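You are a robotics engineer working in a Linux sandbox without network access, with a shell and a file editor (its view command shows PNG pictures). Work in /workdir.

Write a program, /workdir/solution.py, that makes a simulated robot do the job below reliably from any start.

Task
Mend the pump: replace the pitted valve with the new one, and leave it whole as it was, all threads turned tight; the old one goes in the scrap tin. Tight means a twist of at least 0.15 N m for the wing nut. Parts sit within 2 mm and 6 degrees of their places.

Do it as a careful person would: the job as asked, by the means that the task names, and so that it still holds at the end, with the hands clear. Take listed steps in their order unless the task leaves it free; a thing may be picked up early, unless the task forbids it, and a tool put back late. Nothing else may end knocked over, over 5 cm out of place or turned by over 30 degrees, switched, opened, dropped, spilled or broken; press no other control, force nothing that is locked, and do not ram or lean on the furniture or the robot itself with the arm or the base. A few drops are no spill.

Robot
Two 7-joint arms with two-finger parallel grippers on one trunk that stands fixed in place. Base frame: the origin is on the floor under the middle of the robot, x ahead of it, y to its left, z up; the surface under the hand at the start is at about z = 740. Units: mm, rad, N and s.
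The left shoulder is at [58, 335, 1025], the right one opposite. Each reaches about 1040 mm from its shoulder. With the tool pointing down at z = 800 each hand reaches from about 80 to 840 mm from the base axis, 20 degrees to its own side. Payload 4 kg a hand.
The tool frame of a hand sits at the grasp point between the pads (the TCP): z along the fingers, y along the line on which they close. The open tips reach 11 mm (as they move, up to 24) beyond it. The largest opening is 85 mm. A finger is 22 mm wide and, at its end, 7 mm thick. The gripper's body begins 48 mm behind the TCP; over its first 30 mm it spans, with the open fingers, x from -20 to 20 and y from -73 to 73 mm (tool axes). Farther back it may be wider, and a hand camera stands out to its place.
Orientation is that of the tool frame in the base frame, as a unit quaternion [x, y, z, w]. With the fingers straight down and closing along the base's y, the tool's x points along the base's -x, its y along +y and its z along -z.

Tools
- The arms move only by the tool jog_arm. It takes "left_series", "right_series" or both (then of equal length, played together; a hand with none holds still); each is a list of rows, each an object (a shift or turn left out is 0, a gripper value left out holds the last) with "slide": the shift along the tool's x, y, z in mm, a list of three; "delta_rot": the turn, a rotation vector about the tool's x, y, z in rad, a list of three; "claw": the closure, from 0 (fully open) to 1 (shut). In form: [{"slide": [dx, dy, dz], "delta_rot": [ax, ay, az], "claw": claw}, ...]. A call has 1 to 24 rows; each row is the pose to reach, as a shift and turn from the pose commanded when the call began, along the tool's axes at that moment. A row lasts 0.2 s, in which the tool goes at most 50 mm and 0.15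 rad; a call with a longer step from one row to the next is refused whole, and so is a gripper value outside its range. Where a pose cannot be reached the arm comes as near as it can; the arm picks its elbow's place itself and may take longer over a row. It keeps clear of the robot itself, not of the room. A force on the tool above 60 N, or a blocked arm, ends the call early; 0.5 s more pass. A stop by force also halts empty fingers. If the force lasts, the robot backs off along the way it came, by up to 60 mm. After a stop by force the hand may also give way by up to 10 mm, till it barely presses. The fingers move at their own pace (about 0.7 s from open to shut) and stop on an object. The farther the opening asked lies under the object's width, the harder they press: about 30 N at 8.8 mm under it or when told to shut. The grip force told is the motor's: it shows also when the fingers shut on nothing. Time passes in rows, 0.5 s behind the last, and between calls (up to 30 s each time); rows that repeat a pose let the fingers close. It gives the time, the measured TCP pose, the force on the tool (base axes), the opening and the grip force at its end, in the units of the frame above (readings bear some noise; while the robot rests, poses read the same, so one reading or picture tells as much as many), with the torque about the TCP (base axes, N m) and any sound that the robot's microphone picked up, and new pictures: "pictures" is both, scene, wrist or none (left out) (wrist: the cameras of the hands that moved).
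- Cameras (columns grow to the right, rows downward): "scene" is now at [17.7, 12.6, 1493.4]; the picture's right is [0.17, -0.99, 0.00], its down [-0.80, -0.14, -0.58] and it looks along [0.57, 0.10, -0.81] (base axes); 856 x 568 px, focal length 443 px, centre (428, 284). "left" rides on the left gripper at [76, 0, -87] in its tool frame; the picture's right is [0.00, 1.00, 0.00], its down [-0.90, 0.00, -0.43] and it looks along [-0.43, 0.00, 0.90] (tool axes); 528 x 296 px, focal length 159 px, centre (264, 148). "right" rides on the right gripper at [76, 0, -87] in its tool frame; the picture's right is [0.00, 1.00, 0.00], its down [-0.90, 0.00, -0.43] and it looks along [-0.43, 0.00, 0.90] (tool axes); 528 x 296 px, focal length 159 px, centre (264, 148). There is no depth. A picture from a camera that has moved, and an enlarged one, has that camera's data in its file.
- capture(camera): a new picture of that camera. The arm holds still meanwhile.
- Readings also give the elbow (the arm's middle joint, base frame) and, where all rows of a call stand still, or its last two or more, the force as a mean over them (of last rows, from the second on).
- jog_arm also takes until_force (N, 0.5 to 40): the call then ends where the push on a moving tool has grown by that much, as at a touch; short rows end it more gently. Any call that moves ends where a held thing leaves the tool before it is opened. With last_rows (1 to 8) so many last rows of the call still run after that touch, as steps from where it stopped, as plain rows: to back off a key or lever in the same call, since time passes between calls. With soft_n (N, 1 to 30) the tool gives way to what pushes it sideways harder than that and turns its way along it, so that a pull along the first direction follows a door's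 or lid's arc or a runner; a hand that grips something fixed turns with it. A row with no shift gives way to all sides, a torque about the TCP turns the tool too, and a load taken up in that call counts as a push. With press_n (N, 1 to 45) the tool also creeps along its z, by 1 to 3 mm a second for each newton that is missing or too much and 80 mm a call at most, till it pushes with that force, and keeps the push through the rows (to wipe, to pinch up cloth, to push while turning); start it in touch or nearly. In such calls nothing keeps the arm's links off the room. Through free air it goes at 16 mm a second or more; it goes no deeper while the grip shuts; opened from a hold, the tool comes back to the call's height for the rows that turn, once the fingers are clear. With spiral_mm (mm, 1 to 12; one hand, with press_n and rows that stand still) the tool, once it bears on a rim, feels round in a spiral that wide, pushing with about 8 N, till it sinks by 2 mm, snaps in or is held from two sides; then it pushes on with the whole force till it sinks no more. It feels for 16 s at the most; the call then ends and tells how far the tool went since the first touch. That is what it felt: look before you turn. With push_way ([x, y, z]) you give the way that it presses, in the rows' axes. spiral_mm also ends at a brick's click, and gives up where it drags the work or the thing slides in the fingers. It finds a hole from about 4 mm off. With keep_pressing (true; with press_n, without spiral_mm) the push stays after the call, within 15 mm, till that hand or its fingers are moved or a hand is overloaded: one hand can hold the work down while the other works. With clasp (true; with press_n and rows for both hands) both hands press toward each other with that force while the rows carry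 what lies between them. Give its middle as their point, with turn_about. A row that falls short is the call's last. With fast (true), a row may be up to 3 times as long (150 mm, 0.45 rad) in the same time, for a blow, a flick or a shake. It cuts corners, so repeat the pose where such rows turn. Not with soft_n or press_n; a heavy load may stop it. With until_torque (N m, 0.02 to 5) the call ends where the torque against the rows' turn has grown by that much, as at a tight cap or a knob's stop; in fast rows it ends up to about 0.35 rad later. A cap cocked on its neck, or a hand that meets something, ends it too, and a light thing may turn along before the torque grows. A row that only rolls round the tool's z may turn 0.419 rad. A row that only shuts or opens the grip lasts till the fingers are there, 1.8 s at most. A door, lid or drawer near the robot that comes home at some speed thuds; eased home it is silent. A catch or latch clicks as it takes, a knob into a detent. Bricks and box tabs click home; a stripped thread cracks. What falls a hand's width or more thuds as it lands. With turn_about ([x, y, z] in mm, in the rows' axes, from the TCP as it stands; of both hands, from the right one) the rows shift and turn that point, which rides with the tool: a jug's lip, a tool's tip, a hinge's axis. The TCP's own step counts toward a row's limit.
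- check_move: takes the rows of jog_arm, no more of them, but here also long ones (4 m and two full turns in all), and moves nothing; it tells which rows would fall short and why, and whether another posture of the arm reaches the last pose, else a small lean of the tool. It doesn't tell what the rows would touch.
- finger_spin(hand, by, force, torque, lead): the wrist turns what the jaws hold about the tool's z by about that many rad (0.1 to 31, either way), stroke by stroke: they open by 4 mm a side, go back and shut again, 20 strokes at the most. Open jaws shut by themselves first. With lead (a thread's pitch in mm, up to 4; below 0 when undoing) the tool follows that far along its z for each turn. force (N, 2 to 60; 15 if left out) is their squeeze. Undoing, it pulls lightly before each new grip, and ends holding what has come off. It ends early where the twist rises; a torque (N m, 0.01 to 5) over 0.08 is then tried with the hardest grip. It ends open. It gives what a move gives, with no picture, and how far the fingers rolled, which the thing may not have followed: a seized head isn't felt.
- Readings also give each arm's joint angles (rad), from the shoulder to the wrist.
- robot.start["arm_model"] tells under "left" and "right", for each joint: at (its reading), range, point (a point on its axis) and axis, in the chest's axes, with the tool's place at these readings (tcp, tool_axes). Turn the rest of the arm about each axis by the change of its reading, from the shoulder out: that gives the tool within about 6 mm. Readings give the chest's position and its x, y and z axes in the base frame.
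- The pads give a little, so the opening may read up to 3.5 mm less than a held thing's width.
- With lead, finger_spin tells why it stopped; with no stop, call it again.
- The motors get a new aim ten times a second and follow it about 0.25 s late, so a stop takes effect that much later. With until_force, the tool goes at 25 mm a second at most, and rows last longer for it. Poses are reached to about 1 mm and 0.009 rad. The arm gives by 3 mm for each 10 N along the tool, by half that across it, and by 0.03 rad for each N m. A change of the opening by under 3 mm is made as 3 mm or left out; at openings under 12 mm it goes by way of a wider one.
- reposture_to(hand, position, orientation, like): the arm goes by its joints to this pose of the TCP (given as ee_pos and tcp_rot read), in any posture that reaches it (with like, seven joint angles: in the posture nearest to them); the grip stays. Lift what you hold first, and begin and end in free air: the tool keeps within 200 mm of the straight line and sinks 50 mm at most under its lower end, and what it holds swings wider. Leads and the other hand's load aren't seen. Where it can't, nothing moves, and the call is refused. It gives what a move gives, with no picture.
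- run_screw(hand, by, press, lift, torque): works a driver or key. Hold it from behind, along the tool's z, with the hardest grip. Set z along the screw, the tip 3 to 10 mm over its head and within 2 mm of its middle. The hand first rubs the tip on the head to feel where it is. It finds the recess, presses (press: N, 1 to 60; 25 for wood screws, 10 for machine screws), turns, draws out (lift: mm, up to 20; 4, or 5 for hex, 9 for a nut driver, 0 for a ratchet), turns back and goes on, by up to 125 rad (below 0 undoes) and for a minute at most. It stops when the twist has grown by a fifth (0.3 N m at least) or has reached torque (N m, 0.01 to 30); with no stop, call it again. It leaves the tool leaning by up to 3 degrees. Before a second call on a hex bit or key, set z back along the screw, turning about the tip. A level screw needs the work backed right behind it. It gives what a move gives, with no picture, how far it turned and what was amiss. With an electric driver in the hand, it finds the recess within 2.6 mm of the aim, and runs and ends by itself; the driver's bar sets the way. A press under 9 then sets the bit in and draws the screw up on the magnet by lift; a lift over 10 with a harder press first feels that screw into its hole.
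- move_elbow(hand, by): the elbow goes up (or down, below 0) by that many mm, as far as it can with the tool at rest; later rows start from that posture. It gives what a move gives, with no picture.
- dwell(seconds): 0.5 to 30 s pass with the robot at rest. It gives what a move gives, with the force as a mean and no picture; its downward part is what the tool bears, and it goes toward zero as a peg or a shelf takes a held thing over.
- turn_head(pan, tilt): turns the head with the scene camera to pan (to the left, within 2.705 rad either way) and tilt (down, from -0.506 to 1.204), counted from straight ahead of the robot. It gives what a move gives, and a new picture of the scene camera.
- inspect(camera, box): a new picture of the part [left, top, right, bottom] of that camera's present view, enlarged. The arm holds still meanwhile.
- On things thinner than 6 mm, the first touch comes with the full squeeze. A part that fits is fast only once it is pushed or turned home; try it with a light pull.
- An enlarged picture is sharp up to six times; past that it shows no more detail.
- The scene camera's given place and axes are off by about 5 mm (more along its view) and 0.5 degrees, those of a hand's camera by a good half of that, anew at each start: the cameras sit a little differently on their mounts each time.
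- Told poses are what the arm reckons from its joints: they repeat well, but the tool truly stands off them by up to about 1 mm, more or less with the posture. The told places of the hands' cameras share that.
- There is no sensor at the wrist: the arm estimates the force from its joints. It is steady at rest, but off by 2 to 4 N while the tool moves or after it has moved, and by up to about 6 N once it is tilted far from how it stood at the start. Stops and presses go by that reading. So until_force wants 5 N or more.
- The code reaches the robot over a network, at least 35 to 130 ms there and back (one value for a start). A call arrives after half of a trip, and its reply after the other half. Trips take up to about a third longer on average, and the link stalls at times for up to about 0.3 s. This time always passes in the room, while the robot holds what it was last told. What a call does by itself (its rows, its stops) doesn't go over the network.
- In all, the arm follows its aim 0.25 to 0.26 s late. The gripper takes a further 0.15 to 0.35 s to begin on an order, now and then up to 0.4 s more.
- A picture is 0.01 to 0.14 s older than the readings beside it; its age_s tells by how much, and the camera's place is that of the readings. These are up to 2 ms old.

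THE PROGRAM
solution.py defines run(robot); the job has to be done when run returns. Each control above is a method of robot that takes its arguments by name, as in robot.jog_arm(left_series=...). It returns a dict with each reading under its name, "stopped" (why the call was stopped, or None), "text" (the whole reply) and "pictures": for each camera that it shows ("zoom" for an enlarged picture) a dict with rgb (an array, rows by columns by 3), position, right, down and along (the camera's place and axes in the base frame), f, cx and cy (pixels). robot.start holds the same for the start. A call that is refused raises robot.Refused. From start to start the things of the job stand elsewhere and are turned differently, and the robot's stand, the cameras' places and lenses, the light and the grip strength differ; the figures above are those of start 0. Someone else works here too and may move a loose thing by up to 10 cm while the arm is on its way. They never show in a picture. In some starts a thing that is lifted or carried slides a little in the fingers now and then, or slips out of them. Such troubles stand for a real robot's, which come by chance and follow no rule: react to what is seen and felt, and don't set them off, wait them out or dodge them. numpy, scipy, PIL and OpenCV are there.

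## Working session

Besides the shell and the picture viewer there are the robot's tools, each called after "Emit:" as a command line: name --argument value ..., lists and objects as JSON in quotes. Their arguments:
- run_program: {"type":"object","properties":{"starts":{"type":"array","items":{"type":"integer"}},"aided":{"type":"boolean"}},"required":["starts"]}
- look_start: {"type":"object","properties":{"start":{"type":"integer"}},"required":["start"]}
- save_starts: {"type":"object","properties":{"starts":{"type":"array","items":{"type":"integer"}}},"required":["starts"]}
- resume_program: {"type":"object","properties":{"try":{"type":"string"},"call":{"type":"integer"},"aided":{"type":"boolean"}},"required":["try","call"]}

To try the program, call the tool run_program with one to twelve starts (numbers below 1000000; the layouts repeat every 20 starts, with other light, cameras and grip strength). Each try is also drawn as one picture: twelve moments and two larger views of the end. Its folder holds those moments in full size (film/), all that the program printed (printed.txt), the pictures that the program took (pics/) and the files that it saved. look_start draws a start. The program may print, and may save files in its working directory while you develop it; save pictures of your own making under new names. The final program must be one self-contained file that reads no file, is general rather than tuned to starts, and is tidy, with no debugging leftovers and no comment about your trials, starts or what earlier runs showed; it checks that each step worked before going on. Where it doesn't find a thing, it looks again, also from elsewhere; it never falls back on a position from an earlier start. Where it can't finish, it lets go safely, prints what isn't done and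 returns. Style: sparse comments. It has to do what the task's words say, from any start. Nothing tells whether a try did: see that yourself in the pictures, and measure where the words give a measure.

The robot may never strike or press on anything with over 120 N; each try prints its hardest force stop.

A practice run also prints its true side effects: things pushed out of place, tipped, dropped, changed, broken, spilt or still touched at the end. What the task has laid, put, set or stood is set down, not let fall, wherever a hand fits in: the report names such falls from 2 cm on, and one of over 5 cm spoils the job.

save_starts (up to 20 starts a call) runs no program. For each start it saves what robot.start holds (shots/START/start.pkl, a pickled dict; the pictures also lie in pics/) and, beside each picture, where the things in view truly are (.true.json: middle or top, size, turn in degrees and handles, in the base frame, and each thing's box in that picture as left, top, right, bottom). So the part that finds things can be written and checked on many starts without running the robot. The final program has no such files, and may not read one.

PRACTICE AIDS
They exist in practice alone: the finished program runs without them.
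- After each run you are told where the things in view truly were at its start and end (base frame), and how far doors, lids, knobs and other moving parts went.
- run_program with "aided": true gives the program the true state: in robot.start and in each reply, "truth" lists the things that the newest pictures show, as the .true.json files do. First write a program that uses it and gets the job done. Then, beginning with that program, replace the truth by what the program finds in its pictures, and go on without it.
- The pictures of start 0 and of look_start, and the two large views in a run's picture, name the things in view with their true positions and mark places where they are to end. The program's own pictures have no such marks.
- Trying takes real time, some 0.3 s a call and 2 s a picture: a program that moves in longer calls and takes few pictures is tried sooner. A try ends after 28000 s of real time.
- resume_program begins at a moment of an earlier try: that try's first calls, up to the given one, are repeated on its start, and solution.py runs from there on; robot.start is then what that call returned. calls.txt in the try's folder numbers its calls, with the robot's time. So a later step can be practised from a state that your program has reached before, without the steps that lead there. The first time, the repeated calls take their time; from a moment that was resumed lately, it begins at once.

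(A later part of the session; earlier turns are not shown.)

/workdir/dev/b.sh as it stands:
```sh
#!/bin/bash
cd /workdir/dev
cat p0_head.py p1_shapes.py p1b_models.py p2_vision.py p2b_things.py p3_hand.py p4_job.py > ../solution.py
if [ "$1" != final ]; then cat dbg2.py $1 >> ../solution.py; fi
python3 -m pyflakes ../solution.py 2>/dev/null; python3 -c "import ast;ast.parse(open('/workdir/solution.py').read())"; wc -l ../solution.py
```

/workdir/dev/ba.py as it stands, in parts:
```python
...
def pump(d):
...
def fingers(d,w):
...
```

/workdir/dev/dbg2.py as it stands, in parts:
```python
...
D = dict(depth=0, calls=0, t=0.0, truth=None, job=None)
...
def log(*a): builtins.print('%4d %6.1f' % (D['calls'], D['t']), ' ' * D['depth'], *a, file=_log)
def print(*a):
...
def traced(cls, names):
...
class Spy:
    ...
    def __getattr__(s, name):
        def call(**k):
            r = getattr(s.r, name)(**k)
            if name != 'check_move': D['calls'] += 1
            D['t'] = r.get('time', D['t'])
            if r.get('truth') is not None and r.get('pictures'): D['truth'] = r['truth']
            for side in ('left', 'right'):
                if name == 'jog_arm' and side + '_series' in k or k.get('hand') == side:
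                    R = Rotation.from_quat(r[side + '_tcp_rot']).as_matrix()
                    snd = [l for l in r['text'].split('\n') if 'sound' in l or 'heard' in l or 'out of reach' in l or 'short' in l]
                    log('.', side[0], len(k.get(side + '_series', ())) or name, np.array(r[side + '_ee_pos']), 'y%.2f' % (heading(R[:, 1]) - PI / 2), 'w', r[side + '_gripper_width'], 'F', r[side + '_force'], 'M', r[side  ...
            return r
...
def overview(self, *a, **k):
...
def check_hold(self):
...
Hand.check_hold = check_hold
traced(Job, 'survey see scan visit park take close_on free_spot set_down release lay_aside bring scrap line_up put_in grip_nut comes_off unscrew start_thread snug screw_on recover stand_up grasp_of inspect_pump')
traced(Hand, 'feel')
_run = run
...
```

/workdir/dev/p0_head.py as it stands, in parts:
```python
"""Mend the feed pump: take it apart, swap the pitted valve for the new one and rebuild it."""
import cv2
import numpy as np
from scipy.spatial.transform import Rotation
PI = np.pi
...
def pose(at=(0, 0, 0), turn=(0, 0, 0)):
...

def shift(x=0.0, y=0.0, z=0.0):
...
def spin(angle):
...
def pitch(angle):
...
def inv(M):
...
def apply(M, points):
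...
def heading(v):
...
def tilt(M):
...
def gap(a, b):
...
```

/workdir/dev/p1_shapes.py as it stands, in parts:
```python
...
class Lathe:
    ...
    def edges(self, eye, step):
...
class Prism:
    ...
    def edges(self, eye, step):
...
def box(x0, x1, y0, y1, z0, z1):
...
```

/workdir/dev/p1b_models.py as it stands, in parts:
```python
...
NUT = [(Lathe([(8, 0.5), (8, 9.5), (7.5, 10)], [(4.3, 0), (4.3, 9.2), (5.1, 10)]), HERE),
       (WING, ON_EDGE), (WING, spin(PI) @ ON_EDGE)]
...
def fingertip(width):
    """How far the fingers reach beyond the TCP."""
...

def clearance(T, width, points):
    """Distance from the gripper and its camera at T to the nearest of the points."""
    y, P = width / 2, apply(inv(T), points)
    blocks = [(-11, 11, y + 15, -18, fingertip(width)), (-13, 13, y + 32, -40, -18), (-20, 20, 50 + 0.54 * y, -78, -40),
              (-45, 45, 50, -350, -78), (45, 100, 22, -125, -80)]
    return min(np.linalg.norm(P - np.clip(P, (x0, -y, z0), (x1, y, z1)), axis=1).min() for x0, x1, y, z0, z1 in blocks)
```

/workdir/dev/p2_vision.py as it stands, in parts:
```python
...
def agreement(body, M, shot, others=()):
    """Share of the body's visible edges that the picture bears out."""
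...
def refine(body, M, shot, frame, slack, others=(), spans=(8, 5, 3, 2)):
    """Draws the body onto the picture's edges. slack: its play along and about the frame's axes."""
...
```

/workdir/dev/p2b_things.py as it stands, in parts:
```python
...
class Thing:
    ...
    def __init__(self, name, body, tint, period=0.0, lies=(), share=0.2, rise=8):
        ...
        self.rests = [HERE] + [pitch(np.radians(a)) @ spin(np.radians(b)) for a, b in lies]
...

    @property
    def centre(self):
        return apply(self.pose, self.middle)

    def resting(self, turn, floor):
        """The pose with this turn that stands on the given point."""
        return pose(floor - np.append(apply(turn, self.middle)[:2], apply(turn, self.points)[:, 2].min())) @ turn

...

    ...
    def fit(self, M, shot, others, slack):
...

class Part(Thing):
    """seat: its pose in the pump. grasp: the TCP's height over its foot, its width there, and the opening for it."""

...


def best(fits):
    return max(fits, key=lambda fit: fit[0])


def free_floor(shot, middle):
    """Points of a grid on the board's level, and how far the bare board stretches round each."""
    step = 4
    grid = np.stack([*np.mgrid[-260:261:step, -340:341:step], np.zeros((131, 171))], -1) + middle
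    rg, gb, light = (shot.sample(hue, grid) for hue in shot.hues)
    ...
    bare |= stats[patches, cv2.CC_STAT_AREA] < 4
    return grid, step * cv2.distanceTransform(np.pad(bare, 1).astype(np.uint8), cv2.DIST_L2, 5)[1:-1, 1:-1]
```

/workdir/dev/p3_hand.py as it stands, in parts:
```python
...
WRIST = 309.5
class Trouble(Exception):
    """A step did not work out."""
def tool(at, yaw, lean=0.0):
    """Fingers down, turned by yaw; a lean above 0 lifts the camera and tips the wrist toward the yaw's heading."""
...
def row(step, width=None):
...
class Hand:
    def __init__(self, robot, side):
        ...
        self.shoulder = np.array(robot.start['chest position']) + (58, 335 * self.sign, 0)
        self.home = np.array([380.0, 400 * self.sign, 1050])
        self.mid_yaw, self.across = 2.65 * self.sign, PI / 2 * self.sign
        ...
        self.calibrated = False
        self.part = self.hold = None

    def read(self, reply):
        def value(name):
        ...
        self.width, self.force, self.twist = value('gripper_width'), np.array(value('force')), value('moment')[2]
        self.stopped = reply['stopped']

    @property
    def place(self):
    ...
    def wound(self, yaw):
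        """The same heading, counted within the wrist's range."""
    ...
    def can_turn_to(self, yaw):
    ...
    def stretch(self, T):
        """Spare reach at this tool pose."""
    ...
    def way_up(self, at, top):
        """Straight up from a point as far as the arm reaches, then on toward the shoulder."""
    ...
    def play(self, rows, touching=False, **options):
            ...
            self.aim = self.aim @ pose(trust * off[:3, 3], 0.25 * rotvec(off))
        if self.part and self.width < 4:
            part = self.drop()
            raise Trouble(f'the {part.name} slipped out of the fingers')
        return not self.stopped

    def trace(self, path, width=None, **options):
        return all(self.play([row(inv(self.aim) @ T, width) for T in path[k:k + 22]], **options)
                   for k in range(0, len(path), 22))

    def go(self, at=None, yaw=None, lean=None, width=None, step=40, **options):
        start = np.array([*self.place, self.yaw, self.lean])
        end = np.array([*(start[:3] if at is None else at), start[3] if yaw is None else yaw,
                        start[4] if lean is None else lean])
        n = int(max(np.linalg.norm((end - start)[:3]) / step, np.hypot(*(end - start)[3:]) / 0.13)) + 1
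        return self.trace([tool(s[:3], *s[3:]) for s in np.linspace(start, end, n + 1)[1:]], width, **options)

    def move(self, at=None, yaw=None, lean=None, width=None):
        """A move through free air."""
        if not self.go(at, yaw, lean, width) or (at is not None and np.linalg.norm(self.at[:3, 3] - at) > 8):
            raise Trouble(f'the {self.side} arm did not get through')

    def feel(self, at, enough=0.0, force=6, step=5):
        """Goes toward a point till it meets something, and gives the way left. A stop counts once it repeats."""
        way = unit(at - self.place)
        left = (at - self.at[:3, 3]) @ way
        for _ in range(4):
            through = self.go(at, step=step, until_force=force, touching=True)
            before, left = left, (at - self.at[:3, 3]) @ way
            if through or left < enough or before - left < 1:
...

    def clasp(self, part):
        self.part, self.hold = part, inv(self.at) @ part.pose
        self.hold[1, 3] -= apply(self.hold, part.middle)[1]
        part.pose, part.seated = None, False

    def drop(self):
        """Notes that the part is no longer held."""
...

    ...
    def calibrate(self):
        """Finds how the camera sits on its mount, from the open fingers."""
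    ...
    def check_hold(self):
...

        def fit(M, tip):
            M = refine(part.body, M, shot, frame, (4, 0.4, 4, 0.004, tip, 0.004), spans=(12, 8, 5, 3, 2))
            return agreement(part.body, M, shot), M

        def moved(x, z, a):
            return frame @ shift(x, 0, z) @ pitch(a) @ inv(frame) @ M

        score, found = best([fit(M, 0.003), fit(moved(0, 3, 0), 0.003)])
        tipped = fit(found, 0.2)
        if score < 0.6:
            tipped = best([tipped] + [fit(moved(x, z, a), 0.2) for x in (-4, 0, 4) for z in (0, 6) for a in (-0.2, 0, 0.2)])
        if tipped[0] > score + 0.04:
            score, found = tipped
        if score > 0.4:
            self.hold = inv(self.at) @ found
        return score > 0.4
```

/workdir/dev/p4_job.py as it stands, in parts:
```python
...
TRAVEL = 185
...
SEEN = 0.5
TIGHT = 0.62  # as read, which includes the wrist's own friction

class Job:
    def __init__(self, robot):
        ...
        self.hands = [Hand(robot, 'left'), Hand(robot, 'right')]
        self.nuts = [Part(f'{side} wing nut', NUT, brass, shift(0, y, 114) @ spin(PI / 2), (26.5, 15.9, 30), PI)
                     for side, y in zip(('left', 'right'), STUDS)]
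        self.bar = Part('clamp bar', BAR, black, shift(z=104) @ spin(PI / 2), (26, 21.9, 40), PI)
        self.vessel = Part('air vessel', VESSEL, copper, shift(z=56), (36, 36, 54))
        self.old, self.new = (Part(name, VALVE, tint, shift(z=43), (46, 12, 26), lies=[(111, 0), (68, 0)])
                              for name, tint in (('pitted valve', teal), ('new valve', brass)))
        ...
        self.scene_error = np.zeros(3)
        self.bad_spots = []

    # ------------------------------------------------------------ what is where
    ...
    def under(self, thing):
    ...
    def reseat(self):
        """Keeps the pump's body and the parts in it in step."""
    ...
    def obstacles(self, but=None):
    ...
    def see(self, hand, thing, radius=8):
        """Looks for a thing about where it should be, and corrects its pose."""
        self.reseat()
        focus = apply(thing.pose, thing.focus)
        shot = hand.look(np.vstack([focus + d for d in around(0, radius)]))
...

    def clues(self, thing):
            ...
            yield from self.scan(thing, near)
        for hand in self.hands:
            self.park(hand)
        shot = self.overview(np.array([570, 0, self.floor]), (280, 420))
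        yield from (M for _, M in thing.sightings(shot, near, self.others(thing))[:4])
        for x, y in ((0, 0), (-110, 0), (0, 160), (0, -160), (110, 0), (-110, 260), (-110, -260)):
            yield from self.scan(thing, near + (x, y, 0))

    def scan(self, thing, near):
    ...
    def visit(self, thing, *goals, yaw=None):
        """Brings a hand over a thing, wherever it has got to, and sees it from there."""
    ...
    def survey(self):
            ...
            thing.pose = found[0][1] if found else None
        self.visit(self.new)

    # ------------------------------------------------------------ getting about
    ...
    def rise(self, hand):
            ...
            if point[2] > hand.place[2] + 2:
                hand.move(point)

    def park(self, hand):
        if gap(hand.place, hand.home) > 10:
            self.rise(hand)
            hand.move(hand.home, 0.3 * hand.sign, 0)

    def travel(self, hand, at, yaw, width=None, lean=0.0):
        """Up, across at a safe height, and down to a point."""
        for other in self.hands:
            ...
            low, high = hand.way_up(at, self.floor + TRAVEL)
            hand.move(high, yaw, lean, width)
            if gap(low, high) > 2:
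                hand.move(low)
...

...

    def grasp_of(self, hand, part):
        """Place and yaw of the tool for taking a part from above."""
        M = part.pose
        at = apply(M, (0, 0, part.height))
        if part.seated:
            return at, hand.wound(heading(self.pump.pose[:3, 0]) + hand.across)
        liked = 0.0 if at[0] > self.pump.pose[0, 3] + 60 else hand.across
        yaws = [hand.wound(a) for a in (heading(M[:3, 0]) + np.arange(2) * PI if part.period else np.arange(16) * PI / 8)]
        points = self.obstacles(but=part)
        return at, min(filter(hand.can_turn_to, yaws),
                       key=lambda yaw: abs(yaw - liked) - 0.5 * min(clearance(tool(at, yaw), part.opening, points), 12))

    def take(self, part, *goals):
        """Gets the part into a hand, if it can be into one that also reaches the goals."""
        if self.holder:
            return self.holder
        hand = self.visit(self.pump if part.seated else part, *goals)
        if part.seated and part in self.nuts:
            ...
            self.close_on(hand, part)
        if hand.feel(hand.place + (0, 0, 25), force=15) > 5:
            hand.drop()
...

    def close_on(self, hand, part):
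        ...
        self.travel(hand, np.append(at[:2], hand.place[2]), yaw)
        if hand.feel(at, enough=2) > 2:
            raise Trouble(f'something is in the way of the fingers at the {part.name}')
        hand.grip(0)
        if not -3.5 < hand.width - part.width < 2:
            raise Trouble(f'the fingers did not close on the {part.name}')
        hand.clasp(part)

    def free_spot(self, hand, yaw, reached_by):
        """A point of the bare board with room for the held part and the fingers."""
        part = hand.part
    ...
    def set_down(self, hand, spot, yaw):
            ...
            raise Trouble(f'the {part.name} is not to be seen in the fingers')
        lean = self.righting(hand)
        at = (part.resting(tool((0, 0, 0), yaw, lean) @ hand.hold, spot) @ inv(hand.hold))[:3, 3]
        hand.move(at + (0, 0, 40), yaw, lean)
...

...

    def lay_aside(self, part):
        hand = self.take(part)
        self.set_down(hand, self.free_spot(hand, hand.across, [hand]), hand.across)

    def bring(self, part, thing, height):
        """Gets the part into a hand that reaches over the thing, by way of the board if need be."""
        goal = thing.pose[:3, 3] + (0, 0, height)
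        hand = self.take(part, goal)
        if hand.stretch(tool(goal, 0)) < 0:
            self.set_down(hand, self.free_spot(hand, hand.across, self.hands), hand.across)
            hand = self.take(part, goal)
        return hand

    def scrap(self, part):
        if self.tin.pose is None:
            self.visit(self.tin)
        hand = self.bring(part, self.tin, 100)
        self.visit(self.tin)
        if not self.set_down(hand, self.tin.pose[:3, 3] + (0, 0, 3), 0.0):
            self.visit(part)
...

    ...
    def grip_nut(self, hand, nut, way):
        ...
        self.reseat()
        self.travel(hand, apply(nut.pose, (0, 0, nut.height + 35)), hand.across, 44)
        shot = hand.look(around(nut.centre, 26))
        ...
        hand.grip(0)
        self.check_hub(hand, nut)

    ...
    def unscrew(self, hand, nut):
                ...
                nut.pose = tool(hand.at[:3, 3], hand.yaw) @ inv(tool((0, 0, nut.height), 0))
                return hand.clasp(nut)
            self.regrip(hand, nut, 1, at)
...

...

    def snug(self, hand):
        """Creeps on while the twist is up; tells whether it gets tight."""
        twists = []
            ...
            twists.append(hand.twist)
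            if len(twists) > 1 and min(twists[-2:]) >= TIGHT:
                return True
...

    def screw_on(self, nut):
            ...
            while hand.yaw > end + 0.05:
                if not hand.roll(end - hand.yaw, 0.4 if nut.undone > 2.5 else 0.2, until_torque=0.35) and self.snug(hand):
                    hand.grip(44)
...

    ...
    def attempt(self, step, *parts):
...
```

```bash
cd /workdir; python3 - <<'E'
def sub(s, a, b, n=1):
    assert s.count(a) >= 1, a
    return s.replace(a, b) if n == 0 else s.replace(a, b, n)
p='dev/p0_head.py'; s=open(p).read()
s=sub(s,"import cv2\n","from collections import namedtuple\n\nimport cv2\n")
open(p,'w').write(s)

p='dev/p1b_models.py'; s=open(p).read()
s=s[:s.index("def clearance")]+'''def gripper(width):
    """Boxes round the fingers, their links, the body, the wrist and the camera."""
    y = width / 2
    return [box(x0, x1, -y1, y1, z0, z1) for x0, x1, y1, z0, z1 in (
        (-11, 11, y + 13, -18, fingertip(width)), (-13, 13, y + 32, -40, -18), (-20, 20, 50 + 0.54 * y, -78, -40),
        (-45, 45, 48, -350, -78), (45, 100, 22, -125, -80))]


def clearance(T, blocks, points):
    P = apply(inv(T), points)
    return min(np.linalg.norm(P - np.clip(P, block.low, block.high), axis=1).min() for block in blocks)

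'''
open(p,'w').write(s)

p='dev/p2b_things.py'; s=open(p).read()
a=s.index("class Part"); b=s.index("def best")
s=s[:a]+'''# height: of the TCP over the foot of an upright part, or of the pads' hold along the axis of one that lies.
Grasp = namedtuple('Grasp', 'height width opening')


class Part(Thing):
    """seat: its pose in the pump."""

    def __init__(self, name, body, tint, seat, grasp, side=None, period=0.0, lies=()):
        super().__init__(name, body, tint, period, lies)
        self.seat, self.seated, self.undone = seat, True, 0.0
        self.grasp, self.side = Grasp(*grasp), Grasp(*(side or grasp))

    @property
    def lying(self):
        return len(self.rests) > 1 and tilt(self.pose) > 0.7


'''+s[b:]
open(p,'w').write(s)

p='dev/p3_hand.py'; s=open(p).read()
s=sub(s,"np.array([380.0, 400 * self.sign, 1050])","np.array([480.0, 470 * self.sign, 1000])")
s=sub(s,"        self.part = self.hold = None\n","        self.part = self.hold = self.grasp = None\n")
s=sub(s,"        self.stopped = reply['stopped']\n","        self.joints, self.stopped = np.array(value('joint angles')), reply['stopped']\n")
s=sub(s,'''        if self.part and self.width < 4:
            part = self.drop()
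            raise Trouble(f'the {part.name} slipped out of the fingers')
        return not self.stopped
''','''        if self.part and self.width < 4:
            raise Trouble(f'the {self.drop().name} slipped out of the fingers')
        return not self.stopped

    def reposture(self, at, yaw):
        """Goes to a pose with the elbow up, where every joint has room."""
        out = heading(at - self.shoulder)
        like = [-self.sign * out, 0.4, 0, 1.5, 0, 1.25, float(np.clip(PI - self.sign * (yaw - out), -2.9, 2.9))]
        turn = Rotation.from_matrix(tool(at, yaw)[:3, :3]).as_quat()
        try:
            self.read(self.robot.reposture_to(hand=self.side, position=at.tolist(), orientation=turn.tolist(), like=like))
        except self.robot.Refused:
            return
        self.aim = self.at

    def lift_elbow(self):
        if abs(self.joints[2]) > 0.8:
            self.read(self.robot.move_elbow(hand=self.side, by=200))
            self.aim = self.at

    @property
    def cramped(self):
        return self.joints[1] < 0 or abs(self.joints[[0, 2, 4]]).max() > 2.2

    def reaches(self, path):
        reply = self.robot.check_move(**{self.side + '_series': [row(inv(self.aim) @ T) for T in path]})
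        return 'fall short' not in reply['text']
''')
s=sub(s,'''    def clasp(self, part):
        self.part, self.hold = part, inv(self.at) @ part.pose
''','''    def clasp(self, part, grasp):
        self.part, self.grasp, self.hold = part, grasp, inv(self.at) @ part.pose
''')
s=sub(s,'''    def drop(self):''','''    @property
    def righting(self):
        """The lean at which the held part is upright."""
        return np.arctan2(self.hold[0, 2], -self.hold[2, 2])

    def drop(self):''')
a=s.index("        def fit(M, tip):")
s=s[:a]+'''        def fit(M, tip):
            slack = (4, 0.4, 4, 0.004, tip, 0.1 if part.period else 0.004)
            M = refine(part.body, M, shot, frame, slack, spans=(12, 8, 5, 3, 2))
            return agreement(part.body, M, shot), M

        def moved(x, z, a):
            return frame @ shift(x, 0, z) @ pitch(a) @ inv(frame) @ M

        twists = (-0.3, -0.15, 0, 0.15, 0.3) if part.body is NUT else (0,)
        score, found = best([fit(moved(0, z, 0) @ spin(a), 0.003) for z in (0, 3) for a in twists])
        tipped = fit(found, 0.2)
        if score < 0.6:
            tipped = best([tipped] + [fit(moved(x, z, a), 0.2) for x in (-4, 0, 4) for z in (0, 6) for a in (-0.2, 0, 0.2)])
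        if tipped[0] > score + 0.04:
            score, found = tipped
        if score > 0.4:
            self.hold = inv(self.at) @ found
        return score > 0.4


'''
open(p,'w').write(s)

p='dev/p4_job.py'; s=open(p).read()
s=sub(s,"TIGHT = 0.62 ","TIGHT = 0.75 ")
s=sub(s,"(26.5, 15.9, 30), PI)\n","(26.5, 15.9, 30),\n                           (17, 34, 48), PI, [(90, 90)])\n")
s=sub(s,"(26, 21.9, 40), PI)","(26, 21.9, 40), period=PI)")
s=sub(s,"(36, 36, 54))","(36, 36, 54), (24, 36, 56), lies=[(94, 0)])")
s=sub(s,"(46, 12, 26), lies=","(46, 12, 26), (15.5, 26, 42), lies=")
s=sub(s,"        self.bad_spots = []\n","        self.first_view, self.bad_spots = None, []\n")
a=s.index("        for hand in self.hands:\n            for _ in range(3):"); b=s.index("        self.reseat()\n        self.pump.pose = None")
s=s[:a]+'''        for hand in self.hands:
            for k in range(3):
                if not hand.calibrated:
                    hand.reposture(hand.home, (0.6 + 0.9 * k) * hand.sign)
                    hand.move(hand.home, width=85 - 15 * k)
                    hand.calibrate()
'''+s[b:]
s=sub(s,"        self.visit(self.new)\n","""        self.first_view = shot
        self.visit(self.new)
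        if self.new.lying:
            self.stand_up(self.take(self.new))
""")
s=sub(s,"""            hand.move(hand.home, 0.3 * hand.sign, 0)
""","""            hand.move(hand.home, 0.6 * hand.sign)
""")
s=sub(s,"""                hand.move(point)

""","""                hand.move(point)
        if abs(hand.lean) > 0.3:
            hand.move(lean=0)
        if hand.cramped:
            hand.move(hand.way_up(hand.place, self.floor + TRAVEL + 70)[1])
            hand.reposture(hand.place, hand.yaw)
        hand.lift_elbow()

""")
s=sub(s,"""            hand.move(high, yaw, lean, width)
            if gap""","""            hand.move(high, yaw, 0, width)
            if abs(lean) > 0.2:
                hand.move(lean=lean)
            elif gap""")
a=s.index("    def grasp_of"); b=s.index("    def take")
s=s[:a]+'''    def grasp_of(self, hand, part):
        """How to take a part from above: the grasp, and the tool's place and yaw."""
        M, grasp = part.pose, part.side if part.lying else part.grasp
        at = apply(M, (0, 0, grasp.height))
        if part.seated:
            return grasp, at, hand.wound(heading(self.pump.pose[:3, 0]) + hand.across)
        if part.lying:
            at[2] += fingertip(grasp.width) - min(0.27 * grasp.width, apply(M, part.points)[:, 2].max() - at[2] - 4)
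            yaws = heading(M[:3, 2]) + np.arange(2) * PI
        else:
            yaws = heading(M[:3, 0]) + np.arange(2) * PI if part.period else np.arange(16) * PI / 8
        liked = 0.0 if at[0] > self.pump.pose[0, 3] + 60 else hand.across
        blocks, points = gripper(grasp.opening), self.obstacles(but=part)
        return grasp, at, min(filter(hand.can_turn_to, hand.wound(yaws)),
                              key=lambda yaw: abs(yaw - liked) - 0.5 * min(clearance(tool(at, yaw), blocks, points), 12))

'''+s[b:]
a=s.index("        if hand.feel(hand.place + (0, 0, 25), force=15) > 5:"); b=s.index("    def lay_aside")
s=s[:a]+'''        self.lift(hand)
        return hand

    def lift(self, hand):
        if hand.feel(hand.place + (0, 0, 25), force=15) > 5:
            raise Trouble(f'the {hand.drop().name} does not come up')
        self.rise(hand)

    def close_on(self, hand, part):
        grasp, at, yaw = self.grasp_of(hand, part)
        self.travel(hand, np.append(at[:2], max(at[2] + 35, self.floor + 85)), yaw, grasp.opening)
        if not self.see(hand, part):
            raise Trouble(f'the {part.name} is not where it was')
        grasp, at, yaw = self.grasp_of(hand, part)
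        self.travel(hand, np.append(at[:2], hand.place[2]), yaw, grasp.opening)
        self.grip(hand, part, grasp, at)
        hand.clasp(part, grasp)

    def grip(self, hand, part, grasp, at):
        if hand.feel(at, enough=2) > 2:
            raise Trouble(f'something is in the way of the fingers at the {part.name}')
        hand.grip(0)
        self.check_width(hand, part, grasp)

    def check_width(self, hand, part, grasp):
        if not -3.5 < hand.width - grasp.width < 3:
            raise Trouble(f'the fingers did not close on the {part.name}')

    def free_spot(self, hand, yaws, lean, hold, reached_by):
        """A point of the bare board, and a yaw, that leave room for the part and the gripper."""
        part, middle = hand.part, self.under(self.pump)
        blocks, points = gripper(hand.grasp.opening), self.obstacles()
        taken = self.bad_spots + [other.centre for other in self.parts if other.pose is not None and not other.seated]
        for shot, margin in ((self.overview(middle, (200, 330)), 14), (self.first_view, 14), (self.first_view, 5)):
            grid, room = free_floor(shot, middle)
            grid, found = grid.reshape(-1, 3), []
            for yaw in yaws:
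                T = part.resting(tool((0, 0, 0), yaw, lean) @ hold, np.zeros(3)) @ inv(hold)
                outline = apply(T, np.vstack([apply(hold, part.points)] + [block.edges(None, 8)[:, :3] for block in blocks]))
                spare = room_for(outline[outline[:, 2] < 2.5 * margin], room).ravel()
                span = np.linalg.norm(grid + apply(T, (0, 0, -WRIST)) - hand.shoulder, axis=1)
                cost = np.linalg.norm(grid - middle, axis=1) - 8 * np.minimum(spare, 16) + 2 * np.maximum(420 - span, 0)
                cost[(spare < margin / 2) | (span < 340)] = np.inf
                for k in np.argsort(cost)[:np.isfinite(cost).sum()]:
                    there = pose(grid[k]) @ T
                    if (all(gap(grid[k], point) > 40 + 2 * margin for point in taken)
                            and all(arm.stretch(shift(z=100) @ there) > 15 for arm in reached_by)
                            and clearance(there, blocks, points) > margin):
                        found.append((cost[k], yaw, grid[k], there[:3, 3]))
                        break
            for _, yaw, spot, at in sorted(found, key=lambda f: f[0]):
                if abs(lean) < 0.2 or hand.reaches(self.slanted_path(hand, at, yaw, lean)):
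                    return spot, yaw
        raise Trouble(f'there is no room for the {part.name}')

    def slanted_path(self, hand, at, yaw, lean):
        high = hand.way_up(at, self.floor + TRAVEL)[1]
        return ([tool(hand.place + (high - hand.place) * k, hand.yaw + (yaw - hand.yaw) * k) for k in np.linspace(0.2, 1, 5)]
                + [tool(high, yaw, lean * k) for k in (0.5, 1)] + [tool(at, yaw, lean)])

    def set_down(self, hand, spot, yaw, upright=True):
        """Lowers the held part onto a point, lets go, and tells whether it is seen there."""
        part = hand.part

        def landing():
            lean = hand.righting if upright else 0.0
            return (part.resting(tool((0, 0, 0), yaw, lean) @ hand.hold, spot) @ inv(hand.hold))[:3, 3], lean

        at, lean = landing()
        self.travel(hand, at + (0, 0, 55), yaw, lean=lean)
        if not hand.check_hold():
            raise Trouble(f'the {part.name} is not to be seen in the fingers')
        at, lean = landing()
        hand.move(at + (0, 0, 40), yaw, lean)
        if hand.feel(at - (0, 0, 8), enough=11, step=4) > 13:
            self.bad_spots.append(spot)
            raise Trouble(f'something is in the way of the {part.name}')
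        self.release(hand)
        return self.see(hand, part)

    def release(self, hand):
        hand.drop()
        hand.grip(hand.grasp.opening)
        hand.move(hand.place + (0, 0, 50))

    def put_on_board(self, hand, reached_by):
        spot, yaw = self.free_spot(hand, [hand.across], 0.0, hand.hold, reached_by)
        self.set_down(hand, spot, yaw, upright=abs(hand.righting) < 0.4)

    def stand_up(self, hand):
        """Stands a part that is held askew on its foot. One held crosswise is first laid down and taken at a slant."""
        part = hand.part

        def yaws(lean):
            every = hand.wound(np.arange(16) * PI / 8)
            return [yaw for yaw in every if hand.can_turn_to(yaw) and np.cos(yaw) * np.sign(lean) < 0.1]

        if not -0.6 < hand.righting < 1.2:
            fallen = min(abs(hand.righting), 1.95)
            slant = -min(fallen / 2, PI / 4)
            hold = shift(z=fingertip(part.side.width) - 5) @ pitch(PI - fallen - slant) @ shift(z=-part.side.height)
            spot, yaw = self.free_spot(hand, yaws(slant), slant, hold, [hand])
            if not self.set_down(hand, spot, yaw if hand.righting > 0 else hand.wound(yaw + PI), upright=False):
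                raise Trouble(f'the {part.name} rolled away')
            yaw = hand.wound(heading(part.pose[:3, 2]) + PI)
            at = apply(part.pose, (0, 0, part.side.height)) - apply(tool((0, 0, 0), yaw, slant), (0, 0, fingertip(part.side.width) - 5))
            self.travel(hand, at + (0, 0, 40), yaw, part.side.opening, slant)
            self.grip(hand, part, part.side, at)
            hand.clasp(part, part.side)
            self.lift(hand)
            hand.check_hold()
        spot, yaw = self.free_spot(hand, yaws(hand.righting), hand.righting, hand.hold, [hand])
        self.set_down(hand, spot, yaw)
        self.rise(hand)

'''+s[b:]
a=s.index("    def lay_aside"); b=s.index("    def scrap")
s=s[:a]+'''    def lay_aside(self, part):
        hand = self.take(part)
        self.put_on_board(hand, [hand])

    def bring(self, part, thing, height):
        """Gets the part into a hand that reaches over the thing, upright if that is the pump."""
        goal = thing.pose[:3, 3] + (0, 0, height)
        for _ in range(4):
            hand = self.take(part, goal)
            if thing is self.pump and abs(hand.righting) > 0.2:
                self.stand_up(hand)
            elif hand.stretch(tool(goal, 0)) < 0:
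                self.put_on_board(hand, self.hands)
            else:
                return hand
        raise Trouble(f'the {part.name} cannot be brought to the {thing.name}')

'''+s[b:]
s=sub(s,"self.tin.pose[:3, 3] + (0, 0, 3), 0.0):","self.tin.pose[:3, 3] + (0, 0, 3), 0.0, abs(hand.righting) < 0.4):")
s=sub(s,"lean = self.righting(hand)\n        at = seat","lean = hand.righting\n        at = seat")
s=sub(s,'''        if hand.feel(at, enough=2) > 2:
            raise Trouble(f'something is in the way of the fingers at the {nut.name}')
        hand.grip(0)
        self.check_hub(hand, nut)

    def check_hub(self, hand, nut):
        if not -3.5 < hand.width - nut.width < 3:
            raise Trouble(f'the fingers did not close on the {nut.name}')
''','''        self.grip(hand, nut, nut.grasp, at)
''')
s=sub(s,"self.check_hub(hand, nut)","self.check_width(hand, nut, nut.grasp)")
s=sub(s,"nut.height","nut.grasp.height",0)
s=sub(s,"return hand.clasp(nut)","return hand.clasp(nut, nut.grasp)")
s=sub(s,'''    def snug(self, hand):
        """Creeps on while the twist is up; tells whether it gets tight."""''','''    def snug(self, hand, hub):
        """Creeps on while the twist is up; tells whether it gets tight, or so hard that the wings part the fingers."""''')
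s=sub(s,"if len(twists) > 1 and min(twists[-2:]) >= TIGHT:","if len(twists) > 1 and min(twists[-2:]) >= (TIGHT if hand.width < hub + 1 else TIGHT / 2):")
s=sub(s,"self.snug(hand):","self.snug(hand, nut.grasp.width):")
open(p,'w').write(s)

p='dev/p2b_things.py'; s=open(p).read()
s=sub(s,"    step = 4\n    grid = np.stack([*np.mgrid[-260:261:step, -340:341:step], np.zeros((131, 171))], -1) + middle","    x, y = np.mgrid[-260:261:CELL, -340:341:CELL]\n    grid = np.dstack([x, y, 0 * x]) + middle")
s=sub(s,"return grid, step * cv2","return grid, CELL * cv2")
s=sub(s,"def free_floor","CELL = 4\n\n\ndef free_floor")
s=s.rstrip('\n')+'''


def room_for(points, room):
    """The least room under an outline that is laid on each point of the grid."""
    footprint = np.zeros((121, 121), np.uint8)
    cv2.fillConvexPoly(footprint, cv2.convexHull(np.round(points[:, 1::-1] / CELL + 60).astype(np.int32)), 1)
    return cv2.erode(room, footprint)


'''
open(p,'w').write(s)
p='dev/dbg2.py'; s=open(p).read()
s=sub(s,"stand_up grasp_of","stand_up put_on_board"); s=sub(s,"visit park take","visit take"); s=sub(s,"traced(Hand, 'feel')","traced(Hand, 'reposture')")
s=sub(s,"            D['t'] = r.get","            else: log('check_move', r['text'][:200])\n            D['t'] = r.get")
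s=sub(s,"if name != 'check_move': D['calls'] += 1","D['calls'] += 1\n            if name != 'check_move': pass")
open(p,'w').write(s)
E
python3 - <<'E'
exec(open('/workdir/dev/m1.py').read())
for fallen,slant in ((1.94,-PI/4),(1.19,-.595)):
    hold = shift(z=18) @ pitch(PI - fallen - slant) @ shift(z=-15.5)
    M=tool((0,0,0),0,slant)@hold
    print(np.degrees(tilt(M)),heading(M[:3,2]),'righting',np.degrees(np.arctan2(hold[0,2],-hold[2,2])), apply(tool((0,0,0),0,slant),(0,0,-300)))
E
cat > dev/x4.py <<'E'
def experiment(robot):
    job = Job(robot)
    job.attempt(job.survey)
    job.visit(job.new)
E
dev/b.sh x4.py; grep -c check_move runs/022_start15/calls.txt
```

```text
111.15381225537973 3.141592653589793 righting 66.15381225537972 [-212.13    0.    212.13]
68.18197762056796 3.141592653589793 righting 34.09098881028398 [-168.15    0.    248.44]
1384 ../solution.py
4
```

```bash
cd /workdir; ls; ls dev; cat dev/b.sh; wc -l dev/p*.py; ls runs | tail -20
```

```text
dev
pics
runs
shots
solution.py
start0
D.json
b.sh
ba.py
dbg.py
dbg2.py
e1.py
e2.py
e3.py
e4.py
e5.py
e6.py
e7.py
e8.py
e9.py
lib0.py
m0.py
m1.py
p0_head.py
p1_shapes.py
p1b_models.py
p2_vision.py
p2b_things.py
p3_hand.py
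p4_job.py
tile.py
v.py
w.py
x1.py
x2.py
x3.py
x4.py
#!/bin/bash
cd /workdir/dev
cat p0_head.py p1_shapes.py p1b_models.py p2_vision.py p2b_things.py p3_hand.py p4_job.py > ../solution.py
if [ "$1" != final ]; then cat dbg2.py $1 >> ../solution.py; fi
python3 -m pyflakes ../solution.py 2>/dev/null; python3 -c "import ast;ast.parse(open('/workdir/solution.py').read())"; wc -l ../solution.py
   64 dev/p0_head.py
  106 dev/p1_shapes.py
   62 dev/p1b_models.py
  149 dev/p2_vision.py
  157 dev/p2b_things.py
  226 dev/p3_hand.py
  509 dev/p4_job.py
 1273 total
018_start12
018_start15
018_start22
018_start24
018_start28
018_start3
018_start30
018_start33
018_start37
018_start5
018_start9
019_start1
019_start3
020_start15
020_start2
020_start9
021_start15
022_start15
023_start1
023_start15
```

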